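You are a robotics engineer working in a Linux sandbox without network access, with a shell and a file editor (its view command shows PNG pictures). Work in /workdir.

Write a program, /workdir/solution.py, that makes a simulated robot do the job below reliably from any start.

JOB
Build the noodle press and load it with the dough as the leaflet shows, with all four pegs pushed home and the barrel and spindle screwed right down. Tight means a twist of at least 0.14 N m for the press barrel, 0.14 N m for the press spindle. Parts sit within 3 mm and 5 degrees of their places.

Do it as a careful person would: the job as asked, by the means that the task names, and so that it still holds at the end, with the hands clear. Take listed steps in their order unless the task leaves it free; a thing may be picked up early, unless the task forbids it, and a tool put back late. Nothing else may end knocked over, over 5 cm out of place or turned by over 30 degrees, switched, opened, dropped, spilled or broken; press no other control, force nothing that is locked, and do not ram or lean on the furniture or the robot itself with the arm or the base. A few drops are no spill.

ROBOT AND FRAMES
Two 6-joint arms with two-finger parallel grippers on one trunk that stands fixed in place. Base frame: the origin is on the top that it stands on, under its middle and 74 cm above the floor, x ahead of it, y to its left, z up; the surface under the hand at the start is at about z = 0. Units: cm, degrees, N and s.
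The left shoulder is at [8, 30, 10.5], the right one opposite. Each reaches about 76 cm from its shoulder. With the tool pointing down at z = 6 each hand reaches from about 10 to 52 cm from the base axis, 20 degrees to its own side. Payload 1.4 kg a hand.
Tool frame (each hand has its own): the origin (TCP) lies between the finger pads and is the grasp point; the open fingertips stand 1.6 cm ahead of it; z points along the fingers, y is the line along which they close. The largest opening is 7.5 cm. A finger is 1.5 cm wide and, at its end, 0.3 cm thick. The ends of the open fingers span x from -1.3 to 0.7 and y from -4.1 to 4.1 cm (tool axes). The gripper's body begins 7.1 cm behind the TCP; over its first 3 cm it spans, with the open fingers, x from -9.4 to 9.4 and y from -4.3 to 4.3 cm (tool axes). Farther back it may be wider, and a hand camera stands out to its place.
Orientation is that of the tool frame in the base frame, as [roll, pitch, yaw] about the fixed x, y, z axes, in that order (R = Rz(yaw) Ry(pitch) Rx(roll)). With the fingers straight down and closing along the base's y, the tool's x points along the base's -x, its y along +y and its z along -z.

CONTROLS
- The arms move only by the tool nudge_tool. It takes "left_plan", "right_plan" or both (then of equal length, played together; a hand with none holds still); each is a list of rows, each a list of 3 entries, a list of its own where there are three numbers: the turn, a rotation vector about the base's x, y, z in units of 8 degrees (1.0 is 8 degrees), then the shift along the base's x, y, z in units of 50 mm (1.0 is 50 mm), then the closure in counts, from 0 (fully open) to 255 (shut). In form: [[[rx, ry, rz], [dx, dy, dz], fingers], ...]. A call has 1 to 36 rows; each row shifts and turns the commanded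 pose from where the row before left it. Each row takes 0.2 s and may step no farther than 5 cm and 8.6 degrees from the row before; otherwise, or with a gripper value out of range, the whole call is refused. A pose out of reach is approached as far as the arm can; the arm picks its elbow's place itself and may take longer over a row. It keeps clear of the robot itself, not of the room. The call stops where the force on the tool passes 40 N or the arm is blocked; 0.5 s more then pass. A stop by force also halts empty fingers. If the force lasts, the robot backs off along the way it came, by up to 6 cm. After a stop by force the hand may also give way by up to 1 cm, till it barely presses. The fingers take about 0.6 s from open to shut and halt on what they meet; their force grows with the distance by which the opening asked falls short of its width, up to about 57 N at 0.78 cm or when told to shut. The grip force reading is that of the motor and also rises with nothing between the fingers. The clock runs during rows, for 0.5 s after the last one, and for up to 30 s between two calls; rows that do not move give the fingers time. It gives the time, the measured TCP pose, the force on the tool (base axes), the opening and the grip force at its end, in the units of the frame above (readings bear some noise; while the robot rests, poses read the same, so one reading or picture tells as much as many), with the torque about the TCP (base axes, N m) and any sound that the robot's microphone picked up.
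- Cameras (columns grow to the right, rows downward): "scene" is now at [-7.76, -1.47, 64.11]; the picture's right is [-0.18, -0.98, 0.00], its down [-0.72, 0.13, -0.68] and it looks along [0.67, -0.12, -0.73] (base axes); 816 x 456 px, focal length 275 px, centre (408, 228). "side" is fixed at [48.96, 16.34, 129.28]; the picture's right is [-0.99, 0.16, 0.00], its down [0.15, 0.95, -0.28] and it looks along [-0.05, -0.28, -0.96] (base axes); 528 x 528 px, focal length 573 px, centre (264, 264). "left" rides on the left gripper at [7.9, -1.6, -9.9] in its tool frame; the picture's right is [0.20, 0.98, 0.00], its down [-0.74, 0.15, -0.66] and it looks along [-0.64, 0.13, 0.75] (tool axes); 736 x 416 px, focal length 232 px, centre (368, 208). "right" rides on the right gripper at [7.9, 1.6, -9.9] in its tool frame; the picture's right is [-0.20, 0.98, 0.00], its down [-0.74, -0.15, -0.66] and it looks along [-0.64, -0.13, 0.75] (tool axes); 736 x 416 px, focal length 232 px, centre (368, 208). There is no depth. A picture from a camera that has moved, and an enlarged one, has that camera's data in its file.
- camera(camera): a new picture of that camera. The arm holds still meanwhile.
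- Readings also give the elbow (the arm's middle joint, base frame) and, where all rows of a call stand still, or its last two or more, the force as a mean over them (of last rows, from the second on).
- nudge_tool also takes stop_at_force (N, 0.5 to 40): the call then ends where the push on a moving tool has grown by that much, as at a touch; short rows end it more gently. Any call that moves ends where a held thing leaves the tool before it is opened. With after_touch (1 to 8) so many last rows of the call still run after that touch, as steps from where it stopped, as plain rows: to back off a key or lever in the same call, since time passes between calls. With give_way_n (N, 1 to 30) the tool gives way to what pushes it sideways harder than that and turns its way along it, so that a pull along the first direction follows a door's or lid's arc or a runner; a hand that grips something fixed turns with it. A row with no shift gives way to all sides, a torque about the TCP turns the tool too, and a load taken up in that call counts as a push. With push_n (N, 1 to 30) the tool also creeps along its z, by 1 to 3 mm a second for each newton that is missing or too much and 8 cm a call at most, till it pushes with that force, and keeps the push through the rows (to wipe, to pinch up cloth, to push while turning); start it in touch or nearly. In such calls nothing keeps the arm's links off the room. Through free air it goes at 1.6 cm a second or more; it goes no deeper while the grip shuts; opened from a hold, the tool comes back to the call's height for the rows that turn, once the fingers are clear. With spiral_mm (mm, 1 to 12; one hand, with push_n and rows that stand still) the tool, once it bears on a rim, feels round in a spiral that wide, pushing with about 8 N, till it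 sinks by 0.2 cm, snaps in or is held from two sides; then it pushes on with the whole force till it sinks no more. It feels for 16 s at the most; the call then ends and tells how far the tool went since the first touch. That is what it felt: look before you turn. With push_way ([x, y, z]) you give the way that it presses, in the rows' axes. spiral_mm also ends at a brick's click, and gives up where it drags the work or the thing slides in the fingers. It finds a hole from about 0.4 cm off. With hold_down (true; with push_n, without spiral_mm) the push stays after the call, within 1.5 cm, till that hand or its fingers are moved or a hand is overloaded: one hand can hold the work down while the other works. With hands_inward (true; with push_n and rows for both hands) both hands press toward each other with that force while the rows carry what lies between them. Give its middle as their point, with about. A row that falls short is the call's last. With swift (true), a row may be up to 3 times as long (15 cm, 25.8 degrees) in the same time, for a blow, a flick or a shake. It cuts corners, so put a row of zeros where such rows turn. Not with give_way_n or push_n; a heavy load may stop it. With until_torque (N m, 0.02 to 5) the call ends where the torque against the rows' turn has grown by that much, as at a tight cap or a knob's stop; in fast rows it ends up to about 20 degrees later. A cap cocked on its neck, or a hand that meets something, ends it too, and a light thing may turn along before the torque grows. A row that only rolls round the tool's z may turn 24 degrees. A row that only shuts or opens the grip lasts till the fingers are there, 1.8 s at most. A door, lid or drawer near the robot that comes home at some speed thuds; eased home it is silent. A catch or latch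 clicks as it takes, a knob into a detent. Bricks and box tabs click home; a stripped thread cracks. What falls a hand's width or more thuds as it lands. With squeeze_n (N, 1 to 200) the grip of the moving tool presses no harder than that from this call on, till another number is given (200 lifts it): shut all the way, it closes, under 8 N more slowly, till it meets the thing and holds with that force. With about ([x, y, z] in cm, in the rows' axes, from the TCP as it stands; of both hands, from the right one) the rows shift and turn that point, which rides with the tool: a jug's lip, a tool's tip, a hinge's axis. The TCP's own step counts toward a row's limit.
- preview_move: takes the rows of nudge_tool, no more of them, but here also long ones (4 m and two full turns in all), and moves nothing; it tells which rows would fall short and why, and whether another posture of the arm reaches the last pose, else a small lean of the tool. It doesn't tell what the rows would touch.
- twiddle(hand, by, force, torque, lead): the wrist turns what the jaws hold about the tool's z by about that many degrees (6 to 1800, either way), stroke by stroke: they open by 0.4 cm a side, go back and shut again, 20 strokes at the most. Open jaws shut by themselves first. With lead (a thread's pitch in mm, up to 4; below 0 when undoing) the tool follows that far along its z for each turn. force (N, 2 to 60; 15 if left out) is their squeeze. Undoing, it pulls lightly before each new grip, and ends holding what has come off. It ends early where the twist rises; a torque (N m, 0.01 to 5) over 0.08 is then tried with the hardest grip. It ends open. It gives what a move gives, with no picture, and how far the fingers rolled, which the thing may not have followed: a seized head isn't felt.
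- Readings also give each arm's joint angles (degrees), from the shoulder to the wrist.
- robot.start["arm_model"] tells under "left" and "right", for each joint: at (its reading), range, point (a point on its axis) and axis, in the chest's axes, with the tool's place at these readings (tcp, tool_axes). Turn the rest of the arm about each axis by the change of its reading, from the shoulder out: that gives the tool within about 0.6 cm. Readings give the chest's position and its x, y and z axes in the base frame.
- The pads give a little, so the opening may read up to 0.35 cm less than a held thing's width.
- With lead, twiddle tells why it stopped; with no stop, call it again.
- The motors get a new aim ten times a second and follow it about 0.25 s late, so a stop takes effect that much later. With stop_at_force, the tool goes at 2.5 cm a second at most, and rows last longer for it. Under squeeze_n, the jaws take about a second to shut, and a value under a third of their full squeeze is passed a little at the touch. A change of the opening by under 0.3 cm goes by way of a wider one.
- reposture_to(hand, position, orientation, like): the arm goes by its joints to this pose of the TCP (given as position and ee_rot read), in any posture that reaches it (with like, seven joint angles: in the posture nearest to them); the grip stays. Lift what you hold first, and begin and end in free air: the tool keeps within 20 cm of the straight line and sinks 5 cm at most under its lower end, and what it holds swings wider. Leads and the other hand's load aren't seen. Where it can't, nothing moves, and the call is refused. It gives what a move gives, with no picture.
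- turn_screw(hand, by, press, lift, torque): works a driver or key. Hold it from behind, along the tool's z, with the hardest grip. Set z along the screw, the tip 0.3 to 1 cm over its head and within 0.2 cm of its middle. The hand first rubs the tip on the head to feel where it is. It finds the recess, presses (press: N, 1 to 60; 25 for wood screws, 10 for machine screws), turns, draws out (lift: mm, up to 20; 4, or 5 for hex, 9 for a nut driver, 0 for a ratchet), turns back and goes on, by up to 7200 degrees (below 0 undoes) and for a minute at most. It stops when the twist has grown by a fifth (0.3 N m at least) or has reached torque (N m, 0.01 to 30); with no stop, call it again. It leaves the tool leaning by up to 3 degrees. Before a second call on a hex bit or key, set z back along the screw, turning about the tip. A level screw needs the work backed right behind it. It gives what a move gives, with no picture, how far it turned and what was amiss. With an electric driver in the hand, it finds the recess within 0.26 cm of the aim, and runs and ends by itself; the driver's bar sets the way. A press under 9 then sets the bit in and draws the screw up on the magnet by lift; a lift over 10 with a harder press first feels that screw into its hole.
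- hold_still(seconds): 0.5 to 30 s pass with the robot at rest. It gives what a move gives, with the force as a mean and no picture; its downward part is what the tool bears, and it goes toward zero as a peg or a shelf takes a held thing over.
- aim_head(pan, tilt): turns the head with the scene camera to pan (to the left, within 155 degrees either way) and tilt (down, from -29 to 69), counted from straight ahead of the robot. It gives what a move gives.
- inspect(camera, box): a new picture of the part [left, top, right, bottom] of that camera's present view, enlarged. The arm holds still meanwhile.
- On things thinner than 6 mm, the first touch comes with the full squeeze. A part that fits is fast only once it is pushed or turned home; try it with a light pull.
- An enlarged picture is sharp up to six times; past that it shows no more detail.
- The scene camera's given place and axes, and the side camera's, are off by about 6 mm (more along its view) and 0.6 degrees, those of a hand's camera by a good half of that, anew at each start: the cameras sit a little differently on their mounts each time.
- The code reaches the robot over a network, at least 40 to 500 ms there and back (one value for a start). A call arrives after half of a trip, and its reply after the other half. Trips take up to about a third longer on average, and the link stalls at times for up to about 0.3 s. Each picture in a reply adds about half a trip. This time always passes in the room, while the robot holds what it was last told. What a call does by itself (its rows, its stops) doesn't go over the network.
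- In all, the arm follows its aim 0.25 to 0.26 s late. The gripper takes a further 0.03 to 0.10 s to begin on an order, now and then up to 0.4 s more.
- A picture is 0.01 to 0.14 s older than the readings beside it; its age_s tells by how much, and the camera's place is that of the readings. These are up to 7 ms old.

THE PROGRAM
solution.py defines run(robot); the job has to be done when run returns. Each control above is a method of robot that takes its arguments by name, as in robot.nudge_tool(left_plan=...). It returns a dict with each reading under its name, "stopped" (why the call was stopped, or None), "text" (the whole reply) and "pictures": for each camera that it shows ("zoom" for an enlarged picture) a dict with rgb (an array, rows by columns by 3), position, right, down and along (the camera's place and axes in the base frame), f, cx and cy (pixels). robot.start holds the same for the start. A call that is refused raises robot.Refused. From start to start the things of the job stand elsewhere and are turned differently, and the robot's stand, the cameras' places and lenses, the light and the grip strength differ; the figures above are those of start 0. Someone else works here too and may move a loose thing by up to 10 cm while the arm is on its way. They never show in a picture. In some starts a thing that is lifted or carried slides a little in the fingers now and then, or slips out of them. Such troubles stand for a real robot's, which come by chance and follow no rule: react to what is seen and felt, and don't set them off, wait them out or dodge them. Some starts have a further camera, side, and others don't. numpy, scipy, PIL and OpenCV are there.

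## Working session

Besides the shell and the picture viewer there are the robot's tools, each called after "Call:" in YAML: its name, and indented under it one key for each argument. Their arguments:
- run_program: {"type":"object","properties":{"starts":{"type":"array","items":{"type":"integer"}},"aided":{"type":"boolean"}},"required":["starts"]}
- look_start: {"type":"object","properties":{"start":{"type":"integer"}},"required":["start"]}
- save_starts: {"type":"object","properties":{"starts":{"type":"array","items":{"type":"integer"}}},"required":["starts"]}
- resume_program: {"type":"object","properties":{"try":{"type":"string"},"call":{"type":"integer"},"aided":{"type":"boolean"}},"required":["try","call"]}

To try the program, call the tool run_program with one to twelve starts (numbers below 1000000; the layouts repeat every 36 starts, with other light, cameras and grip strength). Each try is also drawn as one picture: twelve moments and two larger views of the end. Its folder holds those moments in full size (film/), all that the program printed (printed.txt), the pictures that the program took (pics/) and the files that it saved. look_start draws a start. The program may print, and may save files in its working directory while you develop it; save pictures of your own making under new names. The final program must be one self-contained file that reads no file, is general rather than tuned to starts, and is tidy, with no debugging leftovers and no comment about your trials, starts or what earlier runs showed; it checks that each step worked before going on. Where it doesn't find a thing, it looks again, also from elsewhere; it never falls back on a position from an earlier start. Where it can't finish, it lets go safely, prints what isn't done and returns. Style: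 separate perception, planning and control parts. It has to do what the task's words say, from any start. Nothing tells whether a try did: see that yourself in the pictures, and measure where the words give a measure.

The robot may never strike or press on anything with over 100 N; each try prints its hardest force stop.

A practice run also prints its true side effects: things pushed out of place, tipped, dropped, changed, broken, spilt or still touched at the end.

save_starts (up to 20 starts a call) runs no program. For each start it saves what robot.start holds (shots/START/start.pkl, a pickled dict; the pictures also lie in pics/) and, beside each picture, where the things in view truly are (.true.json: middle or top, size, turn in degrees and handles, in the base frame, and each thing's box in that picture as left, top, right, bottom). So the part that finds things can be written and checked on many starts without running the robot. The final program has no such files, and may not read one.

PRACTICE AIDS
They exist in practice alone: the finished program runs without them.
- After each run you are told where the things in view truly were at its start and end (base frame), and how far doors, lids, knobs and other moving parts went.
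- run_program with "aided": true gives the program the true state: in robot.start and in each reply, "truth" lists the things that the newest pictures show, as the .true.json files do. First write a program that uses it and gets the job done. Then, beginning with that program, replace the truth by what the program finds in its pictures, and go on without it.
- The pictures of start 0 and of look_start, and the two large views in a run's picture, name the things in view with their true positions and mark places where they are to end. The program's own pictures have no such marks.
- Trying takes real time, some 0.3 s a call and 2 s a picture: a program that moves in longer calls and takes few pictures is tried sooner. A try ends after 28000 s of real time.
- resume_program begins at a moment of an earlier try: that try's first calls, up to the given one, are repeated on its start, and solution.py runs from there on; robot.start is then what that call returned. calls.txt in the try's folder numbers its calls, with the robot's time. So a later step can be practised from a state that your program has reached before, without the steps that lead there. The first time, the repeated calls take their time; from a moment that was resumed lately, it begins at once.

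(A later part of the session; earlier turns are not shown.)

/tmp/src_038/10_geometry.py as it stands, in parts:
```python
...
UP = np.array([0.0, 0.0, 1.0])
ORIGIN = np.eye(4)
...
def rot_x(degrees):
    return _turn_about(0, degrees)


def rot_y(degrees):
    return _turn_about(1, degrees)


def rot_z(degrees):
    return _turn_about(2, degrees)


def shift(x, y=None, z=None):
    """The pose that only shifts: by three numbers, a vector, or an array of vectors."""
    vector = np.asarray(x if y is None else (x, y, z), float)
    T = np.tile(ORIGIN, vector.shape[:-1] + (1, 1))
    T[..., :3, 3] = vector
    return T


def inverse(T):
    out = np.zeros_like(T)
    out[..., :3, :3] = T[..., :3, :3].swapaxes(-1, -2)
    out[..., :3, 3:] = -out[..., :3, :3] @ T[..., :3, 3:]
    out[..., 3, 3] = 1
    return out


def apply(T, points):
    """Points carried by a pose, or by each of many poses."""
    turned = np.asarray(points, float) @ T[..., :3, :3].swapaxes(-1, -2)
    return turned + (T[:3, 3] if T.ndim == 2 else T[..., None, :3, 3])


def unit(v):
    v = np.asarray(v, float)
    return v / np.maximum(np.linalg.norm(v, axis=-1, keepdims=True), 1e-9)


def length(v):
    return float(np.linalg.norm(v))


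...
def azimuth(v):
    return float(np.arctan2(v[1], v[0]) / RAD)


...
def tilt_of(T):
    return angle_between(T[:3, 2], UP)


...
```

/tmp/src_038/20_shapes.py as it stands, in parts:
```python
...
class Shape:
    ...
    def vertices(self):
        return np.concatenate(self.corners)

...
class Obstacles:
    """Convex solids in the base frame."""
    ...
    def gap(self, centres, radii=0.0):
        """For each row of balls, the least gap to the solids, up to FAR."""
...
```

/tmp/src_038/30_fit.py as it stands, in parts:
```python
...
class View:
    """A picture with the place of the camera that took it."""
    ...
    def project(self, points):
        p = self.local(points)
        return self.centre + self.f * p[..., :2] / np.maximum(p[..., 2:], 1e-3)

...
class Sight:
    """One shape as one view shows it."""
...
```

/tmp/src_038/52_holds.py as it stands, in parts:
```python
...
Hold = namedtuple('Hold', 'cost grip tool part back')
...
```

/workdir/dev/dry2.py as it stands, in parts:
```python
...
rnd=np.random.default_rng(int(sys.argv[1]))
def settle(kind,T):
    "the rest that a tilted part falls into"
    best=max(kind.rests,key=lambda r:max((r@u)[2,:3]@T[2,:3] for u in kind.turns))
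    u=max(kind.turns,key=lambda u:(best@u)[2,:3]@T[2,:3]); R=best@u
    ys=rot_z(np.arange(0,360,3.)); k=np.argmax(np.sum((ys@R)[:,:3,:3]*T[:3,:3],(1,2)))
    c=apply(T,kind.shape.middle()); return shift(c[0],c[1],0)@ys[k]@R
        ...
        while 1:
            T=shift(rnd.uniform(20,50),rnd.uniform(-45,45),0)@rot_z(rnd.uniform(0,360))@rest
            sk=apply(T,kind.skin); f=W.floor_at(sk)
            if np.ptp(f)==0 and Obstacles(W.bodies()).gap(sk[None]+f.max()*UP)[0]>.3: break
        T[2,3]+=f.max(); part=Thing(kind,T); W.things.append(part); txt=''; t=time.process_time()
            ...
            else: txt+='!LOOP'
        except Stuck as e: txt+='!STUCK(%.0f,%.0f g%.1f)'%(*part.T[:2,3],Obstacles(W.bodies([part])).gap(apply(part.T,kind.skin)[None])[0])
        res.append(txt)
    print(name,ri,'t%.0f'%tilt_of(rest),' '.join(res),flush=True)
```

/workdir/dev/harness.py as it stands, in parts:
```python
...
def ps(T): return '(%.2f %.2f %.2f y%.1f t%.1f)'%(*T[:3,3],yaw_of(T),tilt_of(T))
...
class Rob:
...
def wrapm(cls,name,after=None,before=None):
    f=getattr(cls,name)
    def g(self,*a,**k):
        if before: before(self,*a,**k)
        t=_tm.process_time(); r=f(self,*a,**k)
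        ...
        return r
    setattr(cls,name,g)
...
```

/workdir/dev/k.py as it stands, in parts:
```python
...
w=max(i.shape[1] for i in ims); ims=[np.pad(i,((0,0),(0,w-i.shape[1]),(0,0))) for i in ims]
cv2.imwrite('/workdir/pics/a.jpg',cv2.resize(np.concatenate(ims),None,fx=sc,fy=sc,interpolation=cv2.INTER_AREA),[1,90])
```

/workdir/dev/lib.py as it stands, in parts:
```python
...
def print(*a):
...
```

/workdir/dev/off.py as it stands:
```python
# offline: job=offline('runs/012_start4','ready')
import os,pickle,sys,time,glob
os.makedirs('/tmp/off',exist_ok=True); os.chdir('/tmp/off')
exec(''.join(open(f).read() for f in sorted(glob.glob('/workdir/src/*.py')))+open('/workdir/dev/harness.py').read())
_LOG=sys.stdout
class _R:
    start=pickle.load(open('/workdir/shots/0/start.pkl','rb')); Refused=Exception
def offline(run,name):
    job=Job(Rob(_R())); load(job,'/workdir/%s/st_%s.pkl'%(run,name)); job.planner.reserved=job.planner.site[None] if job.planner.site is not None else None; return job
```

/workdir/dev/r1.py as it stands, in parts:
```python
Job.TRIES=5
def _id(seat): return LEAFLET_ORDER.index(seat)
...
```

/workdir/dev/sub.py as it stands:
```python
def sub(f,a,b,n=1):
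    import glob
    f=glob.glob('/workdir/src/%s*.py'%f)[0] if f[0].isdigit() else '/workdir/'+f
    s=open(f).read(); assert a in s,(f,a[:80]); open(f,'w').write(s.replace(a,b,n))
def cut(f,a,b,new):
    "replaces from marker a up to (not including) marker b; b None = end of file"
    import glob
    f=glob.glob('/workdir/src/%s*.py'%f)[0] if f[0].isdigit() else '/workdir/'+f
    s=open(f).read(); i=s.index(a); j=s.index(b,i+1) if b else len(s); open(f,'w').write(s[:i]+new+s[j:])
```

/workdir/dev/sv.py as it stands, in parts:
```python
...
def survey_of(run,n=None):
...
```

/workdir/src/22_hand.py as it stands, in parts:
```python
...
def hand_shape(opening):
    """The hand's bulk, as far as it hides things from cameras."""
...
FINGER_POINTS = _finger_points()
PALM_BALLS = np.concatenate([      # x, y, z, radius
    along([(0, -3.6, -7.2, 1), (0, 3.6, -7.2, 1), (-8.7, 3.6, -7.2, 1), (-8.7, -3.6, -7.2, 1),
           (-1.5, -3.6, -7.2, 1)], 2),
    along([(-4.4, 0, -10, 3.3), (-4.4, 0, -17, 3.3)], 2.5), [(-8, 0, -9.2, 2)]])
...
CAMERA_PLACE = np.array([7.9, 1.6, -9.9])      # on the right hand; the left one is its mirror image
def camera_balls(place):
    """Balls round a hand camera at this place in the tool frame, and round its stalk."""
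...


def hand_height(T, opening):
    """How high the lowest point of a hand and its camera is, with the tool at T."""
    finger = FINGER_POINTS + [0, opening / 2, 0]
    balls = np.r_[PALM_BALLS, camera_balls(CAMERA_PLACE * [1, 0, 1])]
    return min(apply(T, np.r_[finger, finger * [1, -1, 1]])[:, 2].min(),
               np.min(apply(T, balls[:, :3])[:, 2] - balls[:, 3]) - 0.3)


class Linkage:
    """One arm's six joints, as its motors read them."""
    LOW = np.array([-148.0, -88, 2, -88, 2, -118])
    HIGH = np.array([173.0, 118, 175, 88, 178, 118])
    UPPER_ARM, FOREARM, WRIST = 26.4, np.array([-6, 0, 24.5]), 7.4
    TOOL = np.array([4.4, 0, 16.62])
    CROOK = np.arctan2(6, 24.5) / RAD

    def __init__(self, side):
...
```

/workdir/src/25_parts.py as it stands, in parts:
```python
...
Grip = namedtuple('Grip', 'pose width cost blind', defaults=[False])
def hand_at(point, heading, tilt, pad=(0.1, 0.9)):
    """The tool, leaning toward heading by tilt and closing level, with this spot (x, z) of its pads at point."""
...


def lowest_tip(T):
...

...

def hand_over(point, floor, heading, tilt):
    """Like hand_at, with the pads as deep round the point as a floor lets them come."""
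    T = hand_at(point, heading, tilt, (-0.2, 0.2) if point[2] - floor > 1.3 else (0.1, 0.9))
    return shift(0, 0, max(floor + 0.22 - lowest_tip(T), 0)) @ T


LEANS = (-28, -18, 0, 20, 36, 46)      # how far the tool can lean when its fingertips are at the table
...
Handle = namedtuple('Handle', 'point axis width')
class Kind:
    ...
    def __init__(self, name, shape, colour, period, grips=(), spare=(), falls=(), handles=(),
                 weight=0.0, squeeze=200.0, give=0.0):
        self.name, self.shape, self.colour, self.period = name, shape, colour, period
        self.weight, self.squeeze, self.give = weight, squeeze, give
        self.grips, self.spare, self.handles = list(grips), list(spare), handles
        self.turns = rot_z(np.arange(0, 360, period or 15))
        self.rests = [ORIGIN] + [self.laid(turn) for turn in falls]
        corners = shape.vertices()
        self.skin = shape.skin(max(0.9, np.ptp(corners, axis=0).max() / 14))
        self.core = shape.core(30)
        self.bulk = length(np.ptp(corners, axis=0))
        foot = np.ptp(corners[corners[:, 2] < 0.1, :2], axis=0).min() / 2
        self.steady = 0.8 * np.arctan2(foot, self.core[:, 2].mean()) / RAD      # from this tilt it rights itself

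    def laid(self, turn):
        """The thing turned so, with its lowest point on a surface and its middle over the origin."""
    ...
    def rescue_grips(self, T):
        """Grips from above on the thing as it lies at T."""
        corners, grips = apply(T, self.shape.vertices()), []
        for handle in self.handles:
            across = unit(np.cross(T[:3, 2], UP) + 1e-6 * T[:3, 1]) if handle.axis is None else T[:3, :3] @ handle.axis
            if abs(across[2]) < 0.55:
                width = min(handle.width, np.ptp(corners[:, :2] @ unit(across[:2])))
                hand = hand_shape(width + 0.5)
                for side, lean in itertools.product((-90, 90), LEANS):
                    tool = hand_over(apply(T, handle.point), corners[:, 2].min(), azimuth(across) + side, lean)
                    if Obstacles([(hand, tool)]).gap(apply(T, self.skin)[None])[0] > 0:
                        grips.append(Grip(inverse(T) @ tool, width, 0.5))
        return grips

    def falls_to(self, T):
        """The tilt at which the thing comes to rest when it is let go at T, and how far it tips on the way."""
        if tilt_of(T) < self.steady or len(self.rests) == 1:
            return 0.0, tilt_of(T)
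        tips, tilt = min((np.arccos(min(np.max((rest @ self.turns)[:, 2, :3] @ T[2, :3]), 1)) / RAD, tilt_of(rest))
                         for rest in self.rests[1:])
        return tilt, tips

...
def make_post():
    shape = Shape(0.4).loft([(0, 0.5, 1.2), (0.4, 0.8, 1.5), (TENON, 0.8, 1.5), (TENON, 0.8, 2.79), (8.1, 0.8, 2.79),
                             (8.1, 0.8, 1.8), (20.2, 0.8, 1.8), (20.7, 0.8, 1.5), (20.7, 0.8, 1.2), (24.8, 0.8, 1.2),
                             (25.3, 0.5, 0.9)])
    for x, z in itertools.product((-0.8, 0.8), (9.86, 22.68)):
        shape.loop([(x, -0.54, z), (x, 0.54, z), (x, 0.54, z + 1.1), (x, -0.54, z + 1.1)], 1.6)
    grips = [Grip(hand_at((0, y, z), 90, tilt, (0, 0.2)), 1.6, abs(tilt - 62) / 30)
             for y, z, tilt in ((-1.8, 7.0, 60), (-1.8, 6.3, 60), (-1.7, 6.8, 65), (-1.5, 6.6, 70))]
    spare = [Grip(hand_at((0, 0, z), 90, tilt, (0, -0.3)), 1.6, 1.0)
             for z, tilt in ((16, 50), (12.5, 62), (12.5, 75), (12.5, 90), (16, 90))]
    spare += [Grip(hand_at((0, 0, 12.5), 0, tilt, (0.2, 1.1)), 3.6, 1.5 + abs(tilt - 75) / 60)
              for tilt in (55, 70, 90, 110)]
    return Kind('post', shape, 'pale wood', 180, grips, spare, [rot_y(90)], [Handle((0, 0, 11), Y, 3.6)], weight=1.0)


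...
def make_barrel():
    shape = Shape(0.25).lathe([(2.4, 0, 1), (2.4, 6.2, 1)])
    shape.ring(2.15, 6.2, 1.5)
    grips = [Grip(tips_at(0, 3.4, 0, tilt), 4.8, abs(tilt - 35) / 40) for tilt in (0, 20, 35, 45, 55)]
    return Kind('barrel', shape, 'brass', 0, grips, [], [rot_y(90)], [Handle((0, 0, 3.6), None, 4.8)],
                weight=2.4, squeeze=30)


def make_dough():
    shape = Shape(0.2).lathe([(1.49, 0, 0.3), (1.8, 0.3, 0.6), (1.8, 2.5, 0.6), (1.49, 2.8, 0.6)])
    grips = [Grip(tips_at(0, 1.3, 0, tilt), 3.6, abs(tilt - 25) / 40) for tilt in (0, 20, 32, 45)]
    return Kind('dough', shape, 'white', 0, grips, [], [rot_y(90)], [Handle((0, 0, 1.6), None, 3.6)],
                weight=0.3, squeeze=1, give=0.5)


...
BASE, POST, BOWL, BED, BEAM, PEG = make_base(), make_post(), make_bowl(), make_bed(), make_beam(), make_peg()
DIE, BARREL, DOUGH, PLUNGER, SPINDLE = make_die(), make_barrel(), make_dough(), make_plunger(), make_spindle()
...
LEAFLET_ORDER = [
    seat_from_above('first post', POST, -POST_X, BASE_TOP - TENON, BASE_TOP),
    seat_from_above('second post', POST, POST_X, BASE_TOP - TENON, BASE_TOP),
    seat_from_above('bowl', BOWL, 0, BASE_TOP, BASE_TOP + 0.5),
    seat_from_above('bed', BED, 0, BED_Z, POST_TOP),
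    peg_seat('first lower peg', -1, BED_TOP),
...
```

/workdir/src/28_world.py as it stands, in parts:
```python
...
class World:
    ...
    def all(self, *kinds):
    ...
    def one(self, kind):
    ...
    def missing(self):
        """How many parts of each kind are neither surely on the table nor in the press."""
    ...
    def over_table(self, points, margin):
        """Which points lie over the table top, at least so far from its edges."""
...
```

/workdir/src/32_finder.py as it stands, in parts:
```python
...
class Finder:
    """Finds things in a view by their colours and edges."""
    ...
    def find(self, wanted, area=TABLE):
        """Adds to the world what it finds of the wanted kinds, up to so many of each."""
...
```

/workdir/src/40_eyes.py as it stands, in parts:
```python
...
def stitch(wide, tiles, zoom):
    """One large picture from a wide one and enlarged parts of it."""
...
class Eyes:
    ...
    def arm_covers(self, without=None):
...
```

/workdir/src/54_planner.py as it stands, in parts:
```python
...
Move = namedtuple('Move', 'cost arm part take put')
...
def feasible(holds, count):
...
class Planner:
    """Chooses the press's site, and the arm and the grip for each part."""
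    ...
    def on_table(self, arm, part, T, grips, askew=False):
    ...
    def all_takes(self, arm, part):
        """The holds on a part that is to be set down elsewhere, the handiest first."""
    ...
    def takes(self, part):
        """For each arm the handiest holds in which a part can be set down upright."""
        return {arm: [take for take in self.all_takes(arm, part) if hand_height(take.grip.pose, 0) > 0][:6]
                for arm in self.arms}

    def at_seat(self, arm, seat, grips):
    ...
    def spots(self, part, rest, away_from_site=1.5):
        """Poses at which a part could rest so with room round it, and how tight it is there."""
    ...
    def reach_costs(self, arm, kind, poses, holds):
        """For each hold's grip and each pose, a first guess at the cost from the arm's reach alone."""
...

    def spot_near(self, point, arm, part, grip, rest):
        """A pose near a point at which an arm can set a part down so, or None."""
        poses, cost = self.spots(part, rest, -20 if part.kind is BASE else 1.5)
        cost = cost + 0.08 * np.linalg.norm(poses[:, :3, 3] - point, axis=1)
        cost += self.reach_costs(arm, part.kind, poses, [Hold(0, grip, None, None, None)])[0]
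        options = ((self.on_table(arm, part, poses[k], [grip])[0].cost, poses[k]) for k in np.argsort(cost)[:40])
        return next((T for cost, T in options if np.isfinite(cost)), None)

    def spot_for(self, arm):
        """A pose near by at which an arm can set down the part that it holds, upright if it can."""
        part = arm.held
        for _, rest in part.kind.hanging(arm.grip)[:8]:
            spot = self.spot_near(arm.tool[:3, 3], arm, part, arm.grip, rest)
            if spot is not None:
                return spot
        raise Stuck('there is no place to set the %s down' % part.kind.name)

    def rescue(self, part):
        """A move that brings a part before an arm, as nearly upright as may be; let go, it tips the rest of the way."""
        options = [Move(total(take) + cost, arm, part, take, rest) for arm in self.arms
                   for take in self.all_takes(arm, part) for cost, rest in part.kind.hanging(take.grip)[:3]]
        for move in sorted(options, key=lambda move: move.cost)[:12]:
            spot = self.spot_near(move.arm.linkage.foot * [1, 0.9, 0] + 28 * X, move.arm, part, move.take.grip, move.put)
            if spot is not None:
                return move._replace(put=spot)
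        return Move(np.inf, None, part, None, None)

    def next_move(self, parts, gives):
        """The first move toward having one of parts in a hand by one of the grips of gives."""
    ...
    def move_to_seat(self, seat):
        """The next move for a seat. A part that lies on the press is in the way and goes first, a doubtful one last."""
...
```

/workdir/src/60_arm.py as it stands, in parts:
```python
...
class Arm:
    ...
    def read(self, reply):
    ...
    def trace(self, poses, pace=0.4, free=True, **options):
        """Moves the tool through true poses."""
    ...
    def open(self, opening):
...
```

```bash
cd /workdir; export OMP_NUM_THREADS=1; grep -n "TRIES" dev/*.py; python - <<'E'
exec(open('/workdir/dev/sub.py').read())
sub('dev/r1.py',"Job.TRIES=5","Job.TRIES=6")
open('dev/harness.py','a').write("wrapm(Finder,'looks_like',lambda s,r,dt,t,si: _ST.setdefault('q',[]).append('col=%.2f'%r) if si.shape is None else None)\n")
cut('25','    def falls_to','X, Y, Z','''    def tilt_at_rest(self, tilt):
        """The tilt at which the thing comes to rest when it is let go at a tilt."""
        if tilt < self.steady:
            return 0.0
        return min((tilt_of(rest) for rest in self.rests[1:]), key=lambda rest: abs(rest - tilt), default=180.0)

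    def hanging(self, grip):
        """Cost and pose of the ways to let the thing go from a grip just over a surface, the best first."""
        poses = [(0.0, ORIGIN)] + [(abs(swing) / 40, self.laid(rot_y(180 - lean) @ rot_x(swing) @ inverse(grip.pose)))
                                   for lean in LEANS + (-58, -48, -38, 10, 54, 62) for swing in (0, -38, 38)]
        options = []
        for cost, T in poses:
            drop = max(0.1 - hand_height(T @ grip.pose, grip.width + 1.8), 0)
            if drop < 1.2:
                rest = self.tilt_at_rest(tilt_of(T))
                cost += rest / 8 + abs(tilt_of(T) - rest) / 15 + 2 * drop
                options.append((cost, shift(1.2 * drop * UP) @ T if drop else T))
        return sorted(options, key=lambda option: option[0])


''')
E
cat > /tmp/t1.py <<'E'
exec(open('/workdir/dev/sv.py').read())
def show(job,sp):
    gs=SPINDLE.rescue_grips(sp.T)
    for a in job.arms:
        print(a.side,[('w%.1f'%h.grip.width,'%.0f'%(180-tilt_of(h.grip.pose)),'%.1f'%h.cost,'%.1f'%hand_height(h.grip.pose,0)) for h in job.planner.on_table(a,sp,sp.T,gs) if np.isfinite(h.cost)],len(gs),sum(g.width>4 for g in gs))
ims=[]
for run in ('038_start9','038_start17'):
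    job=offline('runs/'+run,'t12'); W=job.world; W.things.remove(W.one(SPINDLE))
    for a in job.arms: a.q=a.aim=Planner.PARK.copy()
    wide,tiles=survey_of(run,-1); v=View(stitch(wide,tiles,8/3),job.eyes.scene,job.eyes.arm_covers())
    Finder(v,W).find(W.missing()); sp=W.one(SPINDLE); print(sp.centre,sp.T[:3,0]); show(job,sp)
    m=job.planner.move_to_seat(LEAFLET_ORDER[-1])
    s=Sight(v,sp.shape,sp); s.trace(); c=v.project(sp.centre).astype(int); im=cv2.resize(v.rgb[c[1]-60:c[1]+60,c[0]-70:c[0]+70],None,fx=4,fy=4,interpolation=cv2.INTER_CUBIC)
    for p in (s.pixels-c+[70,60]+.5)*4: cv2.circle(im,(int(p[0]),int(p[1])),1,(0,255,0),-1)
    ims.append(im)
cv2.imwrite('/workdir/pics/a.jpg',np.concatenate(ims,1)[...,::-1])
E
python /tmp/t1.py; grep -o '"name": "press spindle"[^}]*' shots/17/pics/*scene.true.json
```

```text
dev/r1.py:1:Job.TRIES=5
#606 t0   FOUND [('spindle', '(39.07 -21.05 1.13 y89.2 t77.5)')] cpu 2.9
[ 42.82 -20.73   1.97] [ 0.01  0.91 -0.41]
left [] 26 12
right [('w5.8', '77', '1.4', '-1.6'), ('w5.8', '97', '0.0', '-5.5'), ('w5.8', '113', '0.0', '-7.7'), ('w5.8', '123', '0.0', '-8.7'), ('w1.3', '97', '0.0', '-9.4'), ('w1.3', '113', '0.0', '-11.9'), ('w1.3', '123', '0.2', '-13.0'), ('w1.3', '113', '0.0', '-10.3'), ('w1.3', '123', '0.2', '-11.3')] 26 12
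#606 t0  PLAN right spindle (39.07 -21.05 1.13 y89.2 t77.5) cost 10.9 grip 20 w5.8 tool tilt 36 head -1 put (33.86 -27.07 1.13 y70.0 t77.5) cpu 0.6
#594 t0   FOUND [('spindle', '(44.55 -62.55 1.88 y177.1 t86.8)')] cpu 3.3
[ 44.64 -58.7    2.09] [-0.88  0.05 -0.46]
left [] 28 12
right [('w1.3', '67', '2.5', '-4.0'), ('w1.3', '51', '2.1', '-1.5'), ('w1.3', '41', '2.3', '0.3')] 28 12
#594 t0  PLAN right spindle (44.55 -62.55 1.88 y177.1 t86.8) cost 7.4 grip 20 w1.3 tool tilt 46 head -91 put (41.00 -52.50 0.50 y140.0 t0.0) cpu 2.4
"name": "press spindle", "centre": [43.4, -59.2, 2.1], "size": [6.0, 3.0, 7.7], "yaw": 176.0, "tilt": 88, "foot_top_z": [-0.8, 5.0], "box": [522, 147, 549, 167]
```

View /workdir/pics/a.jpg

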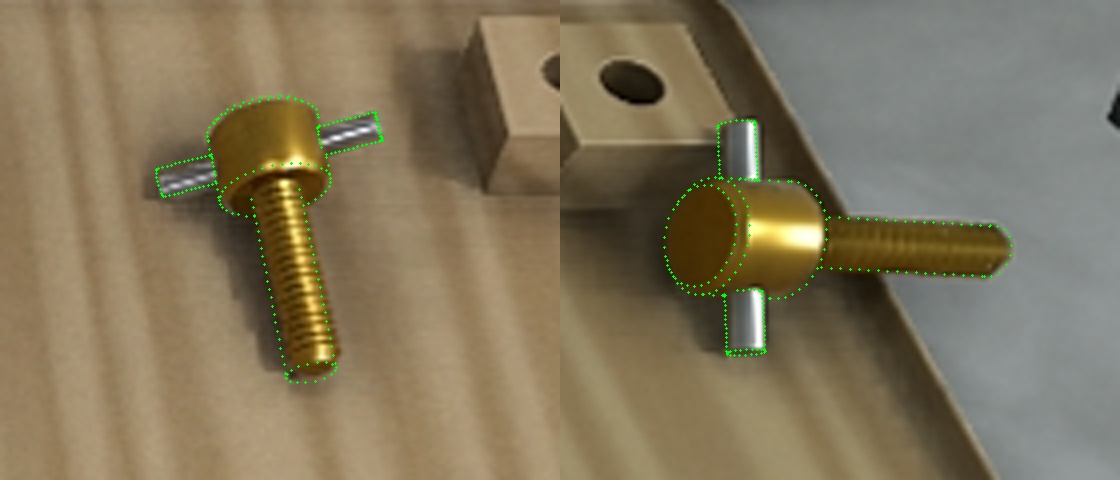

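```bash
cd /workdir; export OMP_NUM_THREADS=1; python - <<'E'
exec(open('/workdir/dev/sub.py').read())
sub('dev/dry2.py','''    best=max(kind.rests,key=lambda r:max((r@u)[2,:3]@T[2,:3] for u in kind.turns))
''','''    rests=[ORIGIN] if tilt_of(T)<kind.steady else kind.rests[1:]
    best=max(rests,key=lambda r:max((r@u)[2,:3]@T[2,:3] for u in kind.turns))
    if kind is SPINDLE and best is not ORIGIN: best=kind.laid(best@rot_z(rnd.choice([-23,23,0])))
''')
sub('dev/dry2.py',"@rot_z(rnd.uniform(0,360))@rest","@rot_z(rnd.uniform(0,360))@(kind.laid(rest@rot_z(rnd.choice([-23,23,0]))) if kind is SPINDLE and ri else rest)")
sub('dev/dry2.py',"if np.ptp(f)==0 and","if W.over_table(sk,2).all() and np.ptp(f)==0 and")
E
cat dev/dry.py | head -30; (timeout 560 python dev/dry2.py 1 10 spindle plunger die > /tmp/d1.txt 2>&1 &  timeout 560 python dev/dry2.py 2 8 peg barrel dough beam post > /tmp/d2.txt 2>&1; wait); cat /tmp/d1.txt /tmp/d2.txt
```

```text
exec(open('/workdir/dev/off.py').read())
import json
NAMES={'press base':BASE,'press post':POST,'steel bowl':BOWL,'press bed':BED,'noodle die':DIE,'rice dough':DOUGH,'press plunger':PLUNGER,'press beam':BEAM,'press peg':PEG,'press barrel':BARREL,'press spindle':SPINDLE,'fittings tray':FITTINGS_TRAY,'frame tray':FRAME_TRAY}
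def truth_world(s):
    seen={}
    for f in glob.glob('/workdir/shots/%d/pics/*.true.json'%s):
        for t in json.load(open(f))['things']:
            if t['name'] in NAMES: seen[(t['name'],tuple(t['centre']))]=t
    out=[]
    for t in seen.values():
        k=NAMES[t['name']]; T=shift(t['centre'])@rot_z(t['yaw'])@shift(-k.shape.middle())
        if k not in KIT: T[2,3]=0
        out.append(Thing(k,T))
    return out
def fresh(s):
    job=Job(Rob(_R())); job.world.things[:]=truth_world(s)
    for a in job.arms: a.q=a.aim=Planner.PARK.copy()
    return job
def dry(s):
    global _LOG
    _LOG=open('/dev/null','w')
    job=fresh(s); P=job.planner; W=job.world; out=[]; t=time.process_time()
    miss=dict(W.missing())
    try:
        P.choose_site(); out.append(ps(P.site)[:-6]+' cpu%.0f'%(time.process_time()-t))
        for _ in range(12):
            way=P.way_for_base(); mv,tn=distance_between(way[0],way[-1]); arrived=mv<1.5 and tn<6
            ob=P.in_the_way(way[:1] if arrived else way)
            if ob: m=P.move_off_site(ob[0]); ob[0].T=m.put; out.append('off:'+ob[0].kind.name)
            elif arrived: break
spindle 0 t0 R L R.L R L L.R L L R.L R
spindle 1 t90 R.L L80L L80L.L R.L R.L R80R L4L R.R L.L R.L
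spindle 2 t81 L L81L L.R L.R R.R !STUCK(39,-4 g1.3) L.L R.R R81R.L L.R
plunger 0 t0 R R R R R L L R L L
plunger 1 t105 R21R R33R R105R23R R105R33R R23R L105L23L R105R105R105R105R105R105!LOOP L21L R33R L21L
die 0 t0 L R L R L R R L R L
die 1 t180 L180L180L180L180L180L180!LOOP L180L180L180L180L180L180!LOOP L180L180L180L180L180L180!LOOP L180L180L180L180L180L180!LOOP L180L180L180L180L180L180!LOOP L180R180R180R180R180R180!LOOP R180R180R180R180R180R180!LOOP R180R180R180R180R180R180!LOOP L180L180L180L180L180L180!LOOP R180R180R180R180R180R180!LOOP
peg 0 t0 !STUCK(22,-20 g3.0) L.R R.L L.R R.L R.R R.L R.R
peg 1 t90 L26L.L R26R.L R90R90R90R90R90R90!LOOP L26L.L R90R26R L26L.L !STUCK(49,-5 g3.0) R26R
peg 2 t90 R26R.L R26L R26R.R L26L R26L L26L L26L.R L26L
peg 3 t180 R106R90R90R90R90R90!LOOP R98R90R90R90R90R90!LOOP L96L90L90L90L90L90!LOOP R96R116R26R.L !STUCK(37,41 g2.9) R106R26R.R L96L90L90L90L90L90!LOOP L96L90L90L90L90L90!LOOP
peg 4 t162 R88R90R90R90R90R90!LOOP R88R108R90R90R90R90!LOOP R105R90R90R90R90R90!LOOP R88R114R114R114R114R114!LOOP R88R90R90R90R90R90!LOOP L88L90L90L90L90L90!LOOP R105R26L R125R114R26R.R
peg 5 t90 L26L.R R26R.L R26R.L R90R16R.L R90R16R.R R26R.R !STUCK(48,-18 g0.3) R90R16R.R
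barrel 0 t0 R L L R L L L R
barrel 1 t90 R L.L L.L R22R L8L !STUCK(24,28 g0.5) L90R6R R18L
dough 0 t0 R L L L !STUCK(39,-22 g0.5) R L R
dough 1 t90 R16L R16L L90L90L90L90L90L90!LOOP L16L R16R L26L L90L26L R16R
beam 0 t0 !STUCK(35,-2 g3.0) R R R.L R L.R L.R L.R
beam 1 t90 L90L90L90L90L90L90!LOOP R90R90R90R90R90R90!LOOP R90R90R90R90R90R90!LOOP R90R90R90R90R90R90!LOOP R90R90R90R90R90R90!LOOP R90R90R90R90R90R90!LOOP R90R90R90R90R90R90!LOOP R90R90R90R90R90R90!LOOP
post 0 t0 L R L.R L.L R R R !STUCK(21,26 g0.6)
post 1 t90 L.L L.L R.R R.R R.R L.L L.R L.R
```

```bash
cd /workdir; export OMP_NUM_THREADS=1; python - <<'E'
exec(open('/workdir/dev/sub.py').read())
sub('25','''        return sorted(options, key=lambda option: option[0])

''','''        return sorted(options, key=lambda option: option[0])

    def righting_grips(self, T):
        """The rescue grips in which the thing can be laid down more nearly upright than it is at T."""
        return [grip for grip in self.rescue_grips(T)
                if any(self.tilt_at_rest(tilt_of(rest)) < self.tilt_at_rest(tilt_of(T)) - 30
                       for _, rest in self.hanging(grip)[:1])]

''')
sub('25','self.steady = 0.8 *','self.steady = 0.85 *')
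cut('54','    def spot_near','    def spot_for','''    def spot_near(self, point, arm, part, grip, rest, then=()):
        """A pose near a point at which an arm can set a part down so, and take it again by one of the grips of then."""
        poses, cost = self.spots(part, rest, -20 if part.kind is BASE else 1.5)
        cost = cost + 0.08 * np.linalg.norm(poses[:, :3, 3] - point, axis=1)
        near = np.argsort(cost)[:2000]
        poses, cost, needs = poses[near], cost[near], [grips for grips in ([grip], then) if grips]
        for grips in needs:
            cost += self.reach_costs(arm, part.kind, poses, [Hold(0, one, None, None, None) for one in grips]).min(0)
        return next((poses[k] for k in np.argsort(cost)[:40] if np.isfinite(cost[k])
                     and all(feasible(self.on_table(arm, part, poses[k], grips), 1) for grips in needs)), None)

''')
cut('54','''        for move in sorted(options, key=lambda move: move.cost)[:12]:''','''        return Move(np.inf, None, part, None, None)

    def next_move''','''        for move in sorted(options, key=lambda move: move.cost)[:16]:
            arm, lies = move.arm, part.kind.tilt_at_rest(tilt_of(move.put)) > 0
            then = part.kind.righting_grips(move.put) if lies else []
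            if then or not lies:
                spot = self.spot_near(arm.linkage.foot * [1, 0.9, 0] + 28 * X, arm, part, move.take.grip, move.put, then)
                if spot is not None:
                    return move._replace(put=spot)
''')
sub('dev/dry2.py',"except Stuck as e: txt+=","except Stuck as e: txt+='*'*(not any(feasible(P.at_seat(a,seat,kind.grips),1) for a in job.arms))+")
sub('dev/dry2.py',"res.append(txt)","res.append(txt+('[%.0fs]'%(time.process_time()-t) if time.process_time()-t>15 else ''))")
sub('dev/dry2.py',"    res=[]\n","    res=[]\n    if not ri: continue\n")
E
(timeout 560 python dev/dry2.py 1 10 spindle plunger dough beam barrel > /tmp/d1.txt 2>&1 &  timeout 560 python dev/dry2.py 2 8 peg die > /tmp/d2.txt 2>&1; wait); cat /tmp/d1.txt /tmp/d2.txt
```

```text
spindle 1 t90 R.R R.L !STUCK(26,25 g0.3) R80R.R R.L L.R L.R R.L R L.R
spindle 2 t81 R.L R.L R.L R.R R.L R R81R.R L.R L.L L81L
plunger 1 t105 L105R21R R33R R105R21L R33R !STUCK(44,-30 g2.4) L21L R33R R105L21L R21R R105R33R
dough 1 t90 L36L R16L !STUCK(25,-24 g1.2) !STUCK(33,27 g1.3) L16L !STUCK(42,-23 g0.7) R32L R16L !STUCK(41,-21 g0.9) L16L
beam 1 t90 L53L.R *!STUCK(38,-43 g3.0) R52R.L R53R.L L52L.R L52L.R L52L.R R52R.L L52L.R L52L.R
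barrel 1 t90 R.L L.L L L R.L L22L R L.R L L6L
peg 1 t90 *!STUCK(22,-21 g3.0) L26R R26R.L L90L26R R26R.L R90R16R R26R.L R26R
peg 2 t90 L26L R26L R90R90R90R90R90R90!LOOP L90L26L R26R.R L90L26L *!STUCK(50,-5 g3.0) R90R90R90R90R90R90!LOOP
peg 3 t180 L96L16L.L R106R26L R96R90R90R90R90R90!LOOP L96L90L90L90L90L90!LOOP L86L104L104L104L104L104!LOOP L96L90L90L90L90L90!LOOP L96L90L90L90L90L90!LOOP L98L16L
peg 4 t162 R105R26R R90R90R90R90R90R90!LOOP L88L90L90L90L90L90!LOOP R88R116R26R.L *!STUCK(37,41 g2.9) R88R90R90R90R90R90!LOOP L88L90L90L90L90L90!LOOP L88L90L90L90L90L90!LOOP
peg 5 t90 L26L R16R.R R36R.L R26R R16R.L L16L L26R.L R90R26R.R
die 1 t180 !STUCK(48,11 g3.0) !STUCK(29,29 g3.0) !STUCK(33,-21 g3.0) !STUCK(22,-19 g1.5) !STUCK(42,-29 g1.6) !STUCK(22,23 g3.0) !STUCK(23,-6 g0.4) !STUCK(41,-14 g3.0)
```

```bash
cd /workdir; export OMP_NUM_THREADS=1; cat > /tmp/dbg.py <<'E'
src=open('/workdir/dev/dry2.py').read()
src=src.replace("        res.append(","""        if '!' in txt and '*' not in txt:
            print(txt,ps(part.T),[(t.kind.name,np.round(t.centre)) for t in W.things if t is not part and length(t.centre-part.centre)<12])
            for a in job.arms:
                for tk in P.all_takes(a,part)[:8]:
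                    print('  ',a.side,'w%.1f lean %.0f c%.1f'%(tk.grip.width,180-tilt_of(tk.tool),tk.cost),[('%.1f'%c,'t%.0f'%tilt_of(r),'l%.0f'%(180-tilt_of(r@tk.grip.pose)),P.spot_near(a.linkage.foot*[1,.9,0]+28*X,a,part,tk.grip,r) is not None) for c,r in kind.hanging(tk.grip)[:3]])
            cnt=globals().get('cnt',0)+1
            if cnt>2: sys.exit()
        res.append(""")
exec(src)
E
(timeout 300 python /tmp/dbg.py 1 30 dough > /tmp/d1.txt 2>&1 &  timeout 300 python /tmp/dbg.py 2 8 peg > /tmp/d2.txt 2>&1; wait); cat /tmp/d1.txt /tmp/d2.txt | cut -c1-220
```

```text
!STUCK(37,37 g0.3) (37.03 37.21 1.80 y14.3 t90.0) [('beam', array([32., 34.,  1.]))]
!STUCK(47,1 g1.1) (46.59 0.95 1.80 y-176.1 t90.0) []
!STUCK(25,30 g0.8) (25.01 30.05 2.30 y-114.0 t90.0) [('frame tray', array([34., 29.,  1.]))]
peg 1 t90 *!STUCK(22,-21 g3.0) L26R R26R.L L90L26R R26R.L R90R16R R26R.L R26R
R90R90R90R90R90R90!LOOP (45.20 -30.95 1.21 y129.0 t90.0) [('fittings tray', array([ 36., -35.,   2.]))]
   right w4.8 lean 20 c0.8 [('3.1', 't32', 'l38', False), ('11.2', 't90', 'l20', True), ('11.9', 't80', 'l10', True)]
   right w1.8 lean 0 c0.8 [('11.2', 't90', 'l28', True), ('11.2', 't90', 'l18', True), ('11.2', 't90', 'l0', True)]
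   right w4.8 lean 0 c1.3 [('11.2', 't90', 'l0', True), ('11.9', 't100', 'l10', True), ('12.4', 't72', 'l18', True)]
   right w1.8 lean 20 c2.1 [('11.2', 't90', 'l0', True), ('11.2', 't90', 'l20', True), ('11.2', 't90', 'l36', True)]
R90R90R90R90R90R90!LOOP (34.01 -27.11 0.71 y180.0 t90.0) [('die', array([ 37., -21.,   1.]))]
   left w4.8 lean 46 c1.2 [('11.2', 't90', 'l46', True), ('11.9', 't100', 'l36', True), ('13.0', 't116', 'l20', True)]
   right w1.8 lean 20 c0.0 [('11.2', 't90', 'l28', True), ('11.2', 't90', 'l18', True), ('11.2', 't90', 'l0', True)]
   right w4.8 lean 0 c0.0 [('11.2', 't90', 'l0', True), ('11.9', 't100', 'l10', True), ('12.4', 't72', 'l18', True)]
   right w4.8 lean 0 c0.1 [('11.2', 't90', 'l0', True), ('11.9', 't80', 'l10', True), ('12.4', 't108', 'l18', True)]
   right w1.8 lean 0 c0.1 [('11.2', 't90', 'l28', True), ('11.2', 't90', 'l18', True), ('11.2', 't90', 'l0', True)]
   right w1.8 lean 36 c0.1 [('11.2', 't90', 'l0', True), ('11.2', 't90', 'l20', True), ('11.2', 't90', 'l36', True)]
   right w4.8 lean 20 c0.3 [('11.2', 't90', 'l20', True), ('11.9', 't100', 'l10', True), ('12.3', 't74', 'l36', True)]
   right w4.8 lean 18 c0.4 [('11.2', 't90', 'l18', True), ('11.9', 't80', 'l28', True), ('12.4', 't108', 'l0', True)]
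   right w1.8 lean 46 c0.5 [('11.2', 't90', 'l0', True), ('11.2', 't90', 'l20', True), ('11.2', 't90', 'l36', True)]
peg 2 t90 L26L R26L R90R90R90R90R90R90!LOOP L90L26L R26R.R L90L26L *!STUCK(50,-5 g3.0) R90R90R90R90R90R90!LOOP
R96R90R90R90R90R90!LOOP (33.87 -27.78 1.43 y120.0 t162.0) []
   left w0.9 lean 46 c0.4 [('12.5', 't104', 'l48', False), ('12.9', 't114', 'l38', True), ('13.5', 't124', 'l28', True)]
   left w1.5 lean 46 c1.2 [('13.5', 't124', 'l28', True), ('13.6', 't114', 'l38', False), ('15.3', 't121', 'l41', True)]
   right w1.5 lean 20 c0.0 [('14.5', 't125', 'l57', True), ('14.5', 't125', 'l57', True), ('14.8', 't120', 'l62', True)]
   right w0.9 lean 20 c0.0 [('14.9', 't125', 'l57', False), ('14.9', 't125', 'l57', True), ('20.3', 't162', 'l20', True)]
   right w4.8 lean 20 c0.0 [('13.8', 't120', 'l38', False), ('15.3', 't113', 'l41', True), ('15.5', 't121', 'l38', True)]
   right w1.5 lean 36 c0.0 [('14.2', 't124', 'l38', False), ('20.3', 't162', 'l0', True), ('20.3', 't162', 'l36', True)]
   right w0.9 lean 36 c0.0 [('13.0', 't114', 'l48', False), ('13.5', 't124', 'l38', True), ('14.3', 't121', 'l46', True)]
   right w1.5 lean 0 c0.1 [('12.4', 't100', 'l62', False), ('12.4', 't108', 'l54', True), ('12.9', 't101', 'l62', True)]
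   right w4.8 lean 0 c0.1 [('15.2', 't113', 'l57', False), ('15.5', 't124', 'l54', True), ('15.6', 't117', 'l50', True)]
   right w0.9 lean 28 c0.1 [('13.0', 't116', 'l54', True), ('13.5', 't124', 'l46', True), ('13.8', 't114', 'l57', True)]
```

```bash
cd /workdir; export OMP_NUM_THREADS=1; python - <<'E'
exec(open('/workdir/dev/sub.py').read())
cut('22','def hand_height','class Linkage','''def spare_height(T, opening):
    """How much lower a hand with its tool at T could be over a surface; only the fingertips may come close."""
    finger = np.c_[FINGER_POINTS + [0, opening / 2, 0], np.where(FINGER_POINTS[:, 2] > -1.5, -0.3, 0)]
    balls = np.r_[finger, finger * [1, -1, 1, 1], PALM_BALLS, camera_balls(CAMERA_PLACE * [1, 0, 1])]
    return np.min(apply(T, balls[:, :3])[:, 2] - balls[:, 3]) - 0.38


''')
sub('54','hand_height(take.grip.pose, 0) > 0','spare_height(take.grip.pose, 0) > -0.1')
sub('25','''            drop = max(0.1 - hand_height(T @ grip.pose, grip.width + 1.8), 0)
''','''            spare = spare_height(T @ grip.pose, grip.width + 1.8)
            drop = 0.2 - spare if spare < 0 else 0
''')
sub('25','shift(1.2 * drop * UP) @ T if drop else T','shift(drop * UP) @ T if drop else T')
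sub('25','if drop < 1.2:','if drop < 1.4:')
cut('25','def hand_over','LEANS =','''def hand_over(point, floor, heading, tilt, pad):
    """Like hand_at, but no deeper than a floor lets the fingertips come."""
    T = hand_at(point, heading, tilt, pad)
    return shift(0, 0, max(floor + 0.22 - lowest_tip(T), 0)) @ T


''')
cut('25','''        corners, grips = apply(T, self.shape.vertices()), []''','    def tilt_at_rest','''        corners, skin, grips = apply(T, self.shape.vertices()), apply(T, self.skin)[None], []
        floor = corners[:, 2].min()
        for handle in self.handles:
            across = unit(np.cross(T[:3, 2], UP) + 1e-6 * T[:3, 1]) if handle.axis is None else T[:3, :3] @ handle.axis
            point, slope = apply(T, handle.point), abs(across[2])
            deep, shallow = [(0.5, (-0.2, 0.2))], [(0.9, (0.1, 0.9))]
            pads = deep * (point[2] - floor > 1.3 and slope < 0.55) + shallow * (slope * handle.width < 0.7)
            width = min(handle.width, np.ptp(corners[:, :2] @ unit(across[:2])))
            hand = pads and hand_shape(width + 0.5)
            for (cost, pad), side, lean in itertools.product(pads, (-90, 90), LEANS):
                tool = hand_over(point, floor, azimuth(across) + side, lean, pad)
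                if Obstacles([(hand, tool)]).gap(skin)[0] > 0:
                    grips.append(Grip(inverse(T) @ tool, width, cost))
        return grips

''')
sub('25','''pads = deep * (point[2] - floor > 1.3 and slope < 0.55) + shallow * (slope * handle.width < 0.7)''','''pads = deep * int(point[2] - floor > 1.3 and slope < 0.55) + shallow * int(slope * handle.width < 0.7)''')
sub('25',"[rot_y(90)], [Handle((0, 0, 3.6), None, 4.8)],\n                weight","[rot_y(90)],\n                [Handle((0, 0, 3.6), None, 4.8), Handle((0, 0, 3.1), Z, 6.2)], weight")
sub('25',"[rot_y(90)], [Handle((0, 0, 1.6), None, 3.6)],\n                weight","[rot_y(90)],\n                [Handle((0, 0, 1.6), None, 3.6), Handle((0, 0, 1.4), Z, 2.8)], weight")
sub('25',"[Handle((0, 0, 11), Y, 3.6)], weight","[Handle((0, 0, z), Y, 3.6) for z in (11, 16)],\n                weight")
E
(timeout 560 python dev/dry2.py 3 10 spindle plunger dough beam barrel post > /tmp/d1.txt 2>&1 &  timeout 560 python dev/dry2.py 2 8 peg > /tmp/d2.txt 2>&1; wait); cat /tmp/d1.txt /tmp/d2.txt
```

```text
spindle 1 t90 L.L L.R R L.R L.R L R.L R.L L L80R.L
spindle 2 t81 L.R !STUCK(30,-29 g1.0) L.R L L.R R R81R.R L81L R.L L.R
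plunger 1 t105 R21R L21L L33L L31L L21L L23L L31L !STUCK(32,-24 g0.6) R21R R31L
dough 1 t90 R90R16R L32L R90R6R R6R L90L16L L6L L32L L6L R6R L16L.R
beam 1 t90 L52L.R L52L.R L53L.R L53L.R L52L.R L52L.R L52L.R R52R.L R52R.L L52L.R
barrel 1 t90 R L90L28L L.L L18L L R L18L R.L L R90R
post 1 t90 R.L R.R L90L.L L.L L.L R.L L.L L.L L.L L.L
peg 1 t90 *!STUCK(22,-21 g3.0) L26R R26R.L L90L16R R26R.L R90R16R R16R.L R16R
peg 2 t90 L16L R26L R90R32R.R L90L16L R26R.R L32L *!STUCK(50,-5 g3.0) R90R32R.R
peg 3 t180 L96L16L.L R106R16L R96R90R90R90R90R90!LOOP L96L90L90L90L90L90!LOOP L86L104L104L104L104L104!LOOP L96L90L90L90L90L90!LOOP L96L90L90L90L90L90!LOOP L98L16L
peg 4 t162 !STUCK(29,-36 g2.6) R90R90R90R90R90R90!LOOP L88L90L90L90L90L90!LOOP R88R116R26R.L *!STUCK(37,41 g2.9) R88R90R90R90R90R90!LOOP L88L90L90L90L90L90!LOOP L88L90L90L90L90L90!LOOP
peg 5 t90 L26L R16R.R R36R.L R16R.R R26R.L L16L L26R.L R90R16R.R
```

```bash
cd /workdir; export OMP_NUM_THREADS=1; sed -i 's/print(txt,ps(part.T),/print(txt,ps(part.T),part.T[2,:3],/' /tmp/dbg.py; sed -i 's/^exec(src)/exec(src.replace("if not ri:","if ri<3:"))/' /tmp/dbg.py; timeout 300 python /tmp/dbg.py 2 8 peg 2>&1 | cut -c1-200 | head -40
```

```text
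R96R108R108R108R108R108!LOOP (37.37 -35.22 1.43 y-120.0 t162.0) [-0.31  0.   -0.95] [('die', array([ 33., -32.,   1.]))]
   right w1.5 lean 36 c0.0 [('15.1', 't124', 'l38', True), ('20.3', 't162', 'l0', True), ('20.3', 't162', 'l36', True)]
   right w1.5 lean 20 c0.0 [('14.5', 't125', 'l57', True), ('14.5', 't125', 'l57', True), ('15.2', 't120', 'l62', True)]
   right w0.9 lean 20 c0.0 [('15.2', 't125', 'l57', False), ('15.2', 't125', 'l57', True), ('20.3', 't162', 'l20', True)]
   right w0.9 lean 36 c0.0 [('13.5', 't124', 'l38', True), ('14.0', 't114', 'l48', True), ('14.3', 't121', 'l46', True)]
   right w0.9 lean 28 c0.0 [('13.0', 't116', 'l54', True), ('13.5', 't124', 'l46', True), ('13.8', 't114', 'l57', True)]
   right w1.5 lean 0 c0.1 [('12.4', 't108', 'l54', True), ('12.8', 't100', 'l62', True), ('12.9', 't101', 'l62', True)]
   right w1.5 lean 28 c0.1 [('13.5', 't124', 'l46', True), ('15.3', 't114', 'l57', True), ('15.3', 't114', 'l57', False)]
   right w0.9 lean 18 c0.1 [('13.7', 't126', 'l54', True), ('14.4', 't123', 'l57', True), ('14.4', 't123', 'l57', True)]
peg 3 t180 *!STUCK(22,-20 g3.0) R106R36R.R R98R26R.L L96L16L.R R98R16R.L R96R16R R96R108R108R108R108R108!LOOP R106R16R
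L108L90L90L90L90L90!LOOP (33.87 27.78 1.43 y-120.0 t162.0) [-0.31  0.   -0.95] []
   left w1.5 lean 20 c0.0 [('14.5', 't125', 'l57', True), ('14.5', 't125', 'l57', True), ('15.2', 't120', 'l62', True)]
   left w0.9 lean 20 c0.0 [('15.2', 't125', 'l57', False), ('15.2', 't125', 'l57', True), ('20.3', 't162', 'l20', True)]
   left w1.5 lean 36 c0.0 [('15.1', 't124', 'l38', True), ('20.3', 't162', 'l0', True), ('20.3', 't162', 'l36', True)]
   left w0.9 lean 36 c0.0 [('13.5', 't124', 'l38', True), ('14.0', 't114', 'l48', True), ('14.3', 't121', 'l46', True)]
   left w1.5 lean 0 c0.1 [('12.4', 't108', 'l54', True), ('12.8', 't100', 'l62', True), ('12.9', 't101', 'l62', False)]
   left w0.9 lean 28 c0.1 [('13.0', 't116', 'l54', True), ('13.5', 't124', 'l46', True), ('13.8', 't114', 'l57', True)]
   left w1.5 lean 28 c0.1 [('13.5', 't124', 'l46', True), ('15.3', 't114', 'l57', False), ('15.3', 't114', 'l57', True)]
   left w0.9 lean 18 c0.1 [('13.7', 't126', 'l54', True), ('14.4', 't123', 'l57', True), ('14.4', 't123', 'l57', True)]
   right w0.9 lean 46 c0.4 [('12.9', 't114', 'l38', True), ('13.5', 't104', 'l48', True), ('13.5', 't124', 'l28', True)]
   right w1.5 lean 46 c1.2 [('13.5', 't124', 'l28', True), ('14.6', 't114', 'l38', True), ('15.7', 't121', 'l41', True)]
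R88R90R90R90R90R90!LOOP (33.87 -27.78 1.43 y120.0 t162.0) [-0.31  0.   -0.95] []
   left w0.9 lean 46 c0.4 [('12.9', 't114', 'l38', True), ('13.5', 't104', 'l48', True), ('13.5', 't124', 'l28', True)]
   left w1.5 lean 46 c1.2 [('13.5', 't124', 'l28', True), ('14.6', 't114', 'l38', True), ('15.7', 't121', 'l41', True)]
   right w1.5 lean 20 c0.0 [('14.5', 't125', 'l57', True), ('14.5', 't125', 'l57', True), ('15.2', 't120', 'l62', True)]
   right w0.9 lean 20 c0.0 [('15.2', 't125', 'l57', False), ('15.2', 't125', 'l57', True), ('20.3', 't162', 'l20', True)]
   right w1.5 lean 36 c0.0 [('15.1', 't124', 'l38', True), ('20.3', 't162', 'l0', True), ('20.3', 't162', 'l36', True)]
   right w0.9 lean 36 c0.0 [('13.5', 't124', 'l38', True), ('14.0', 't114', 'l48', True), ('14.3', 't121', 'l46', True)]
   right w1.5 lean 0 c0.1 [('12.4', 't108', 'l54', True), ('12.8', 't100', 'l62', True), ('12.9', 't101', 'l62', True)]
   right w0.9 lean 28 c0.1 [('13.0', 't116', 'l54', True), ('13.5', 't124', 'l46', True), ('13.8', 't114', 'l57', True)]
   right w1.5 lean 28 c0.1 [('13.5', 't124', 'l46', True), ('15.3', 't114', 'l57', False), ('15.3', 't114', 'l57', True)]
   right w0.9 lean 18 c0.1 [('13.7', 't126', 'l54', True), ('14.4', 't123', 'l57', True), ('14.4', 't123', 'l57', True)]
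```

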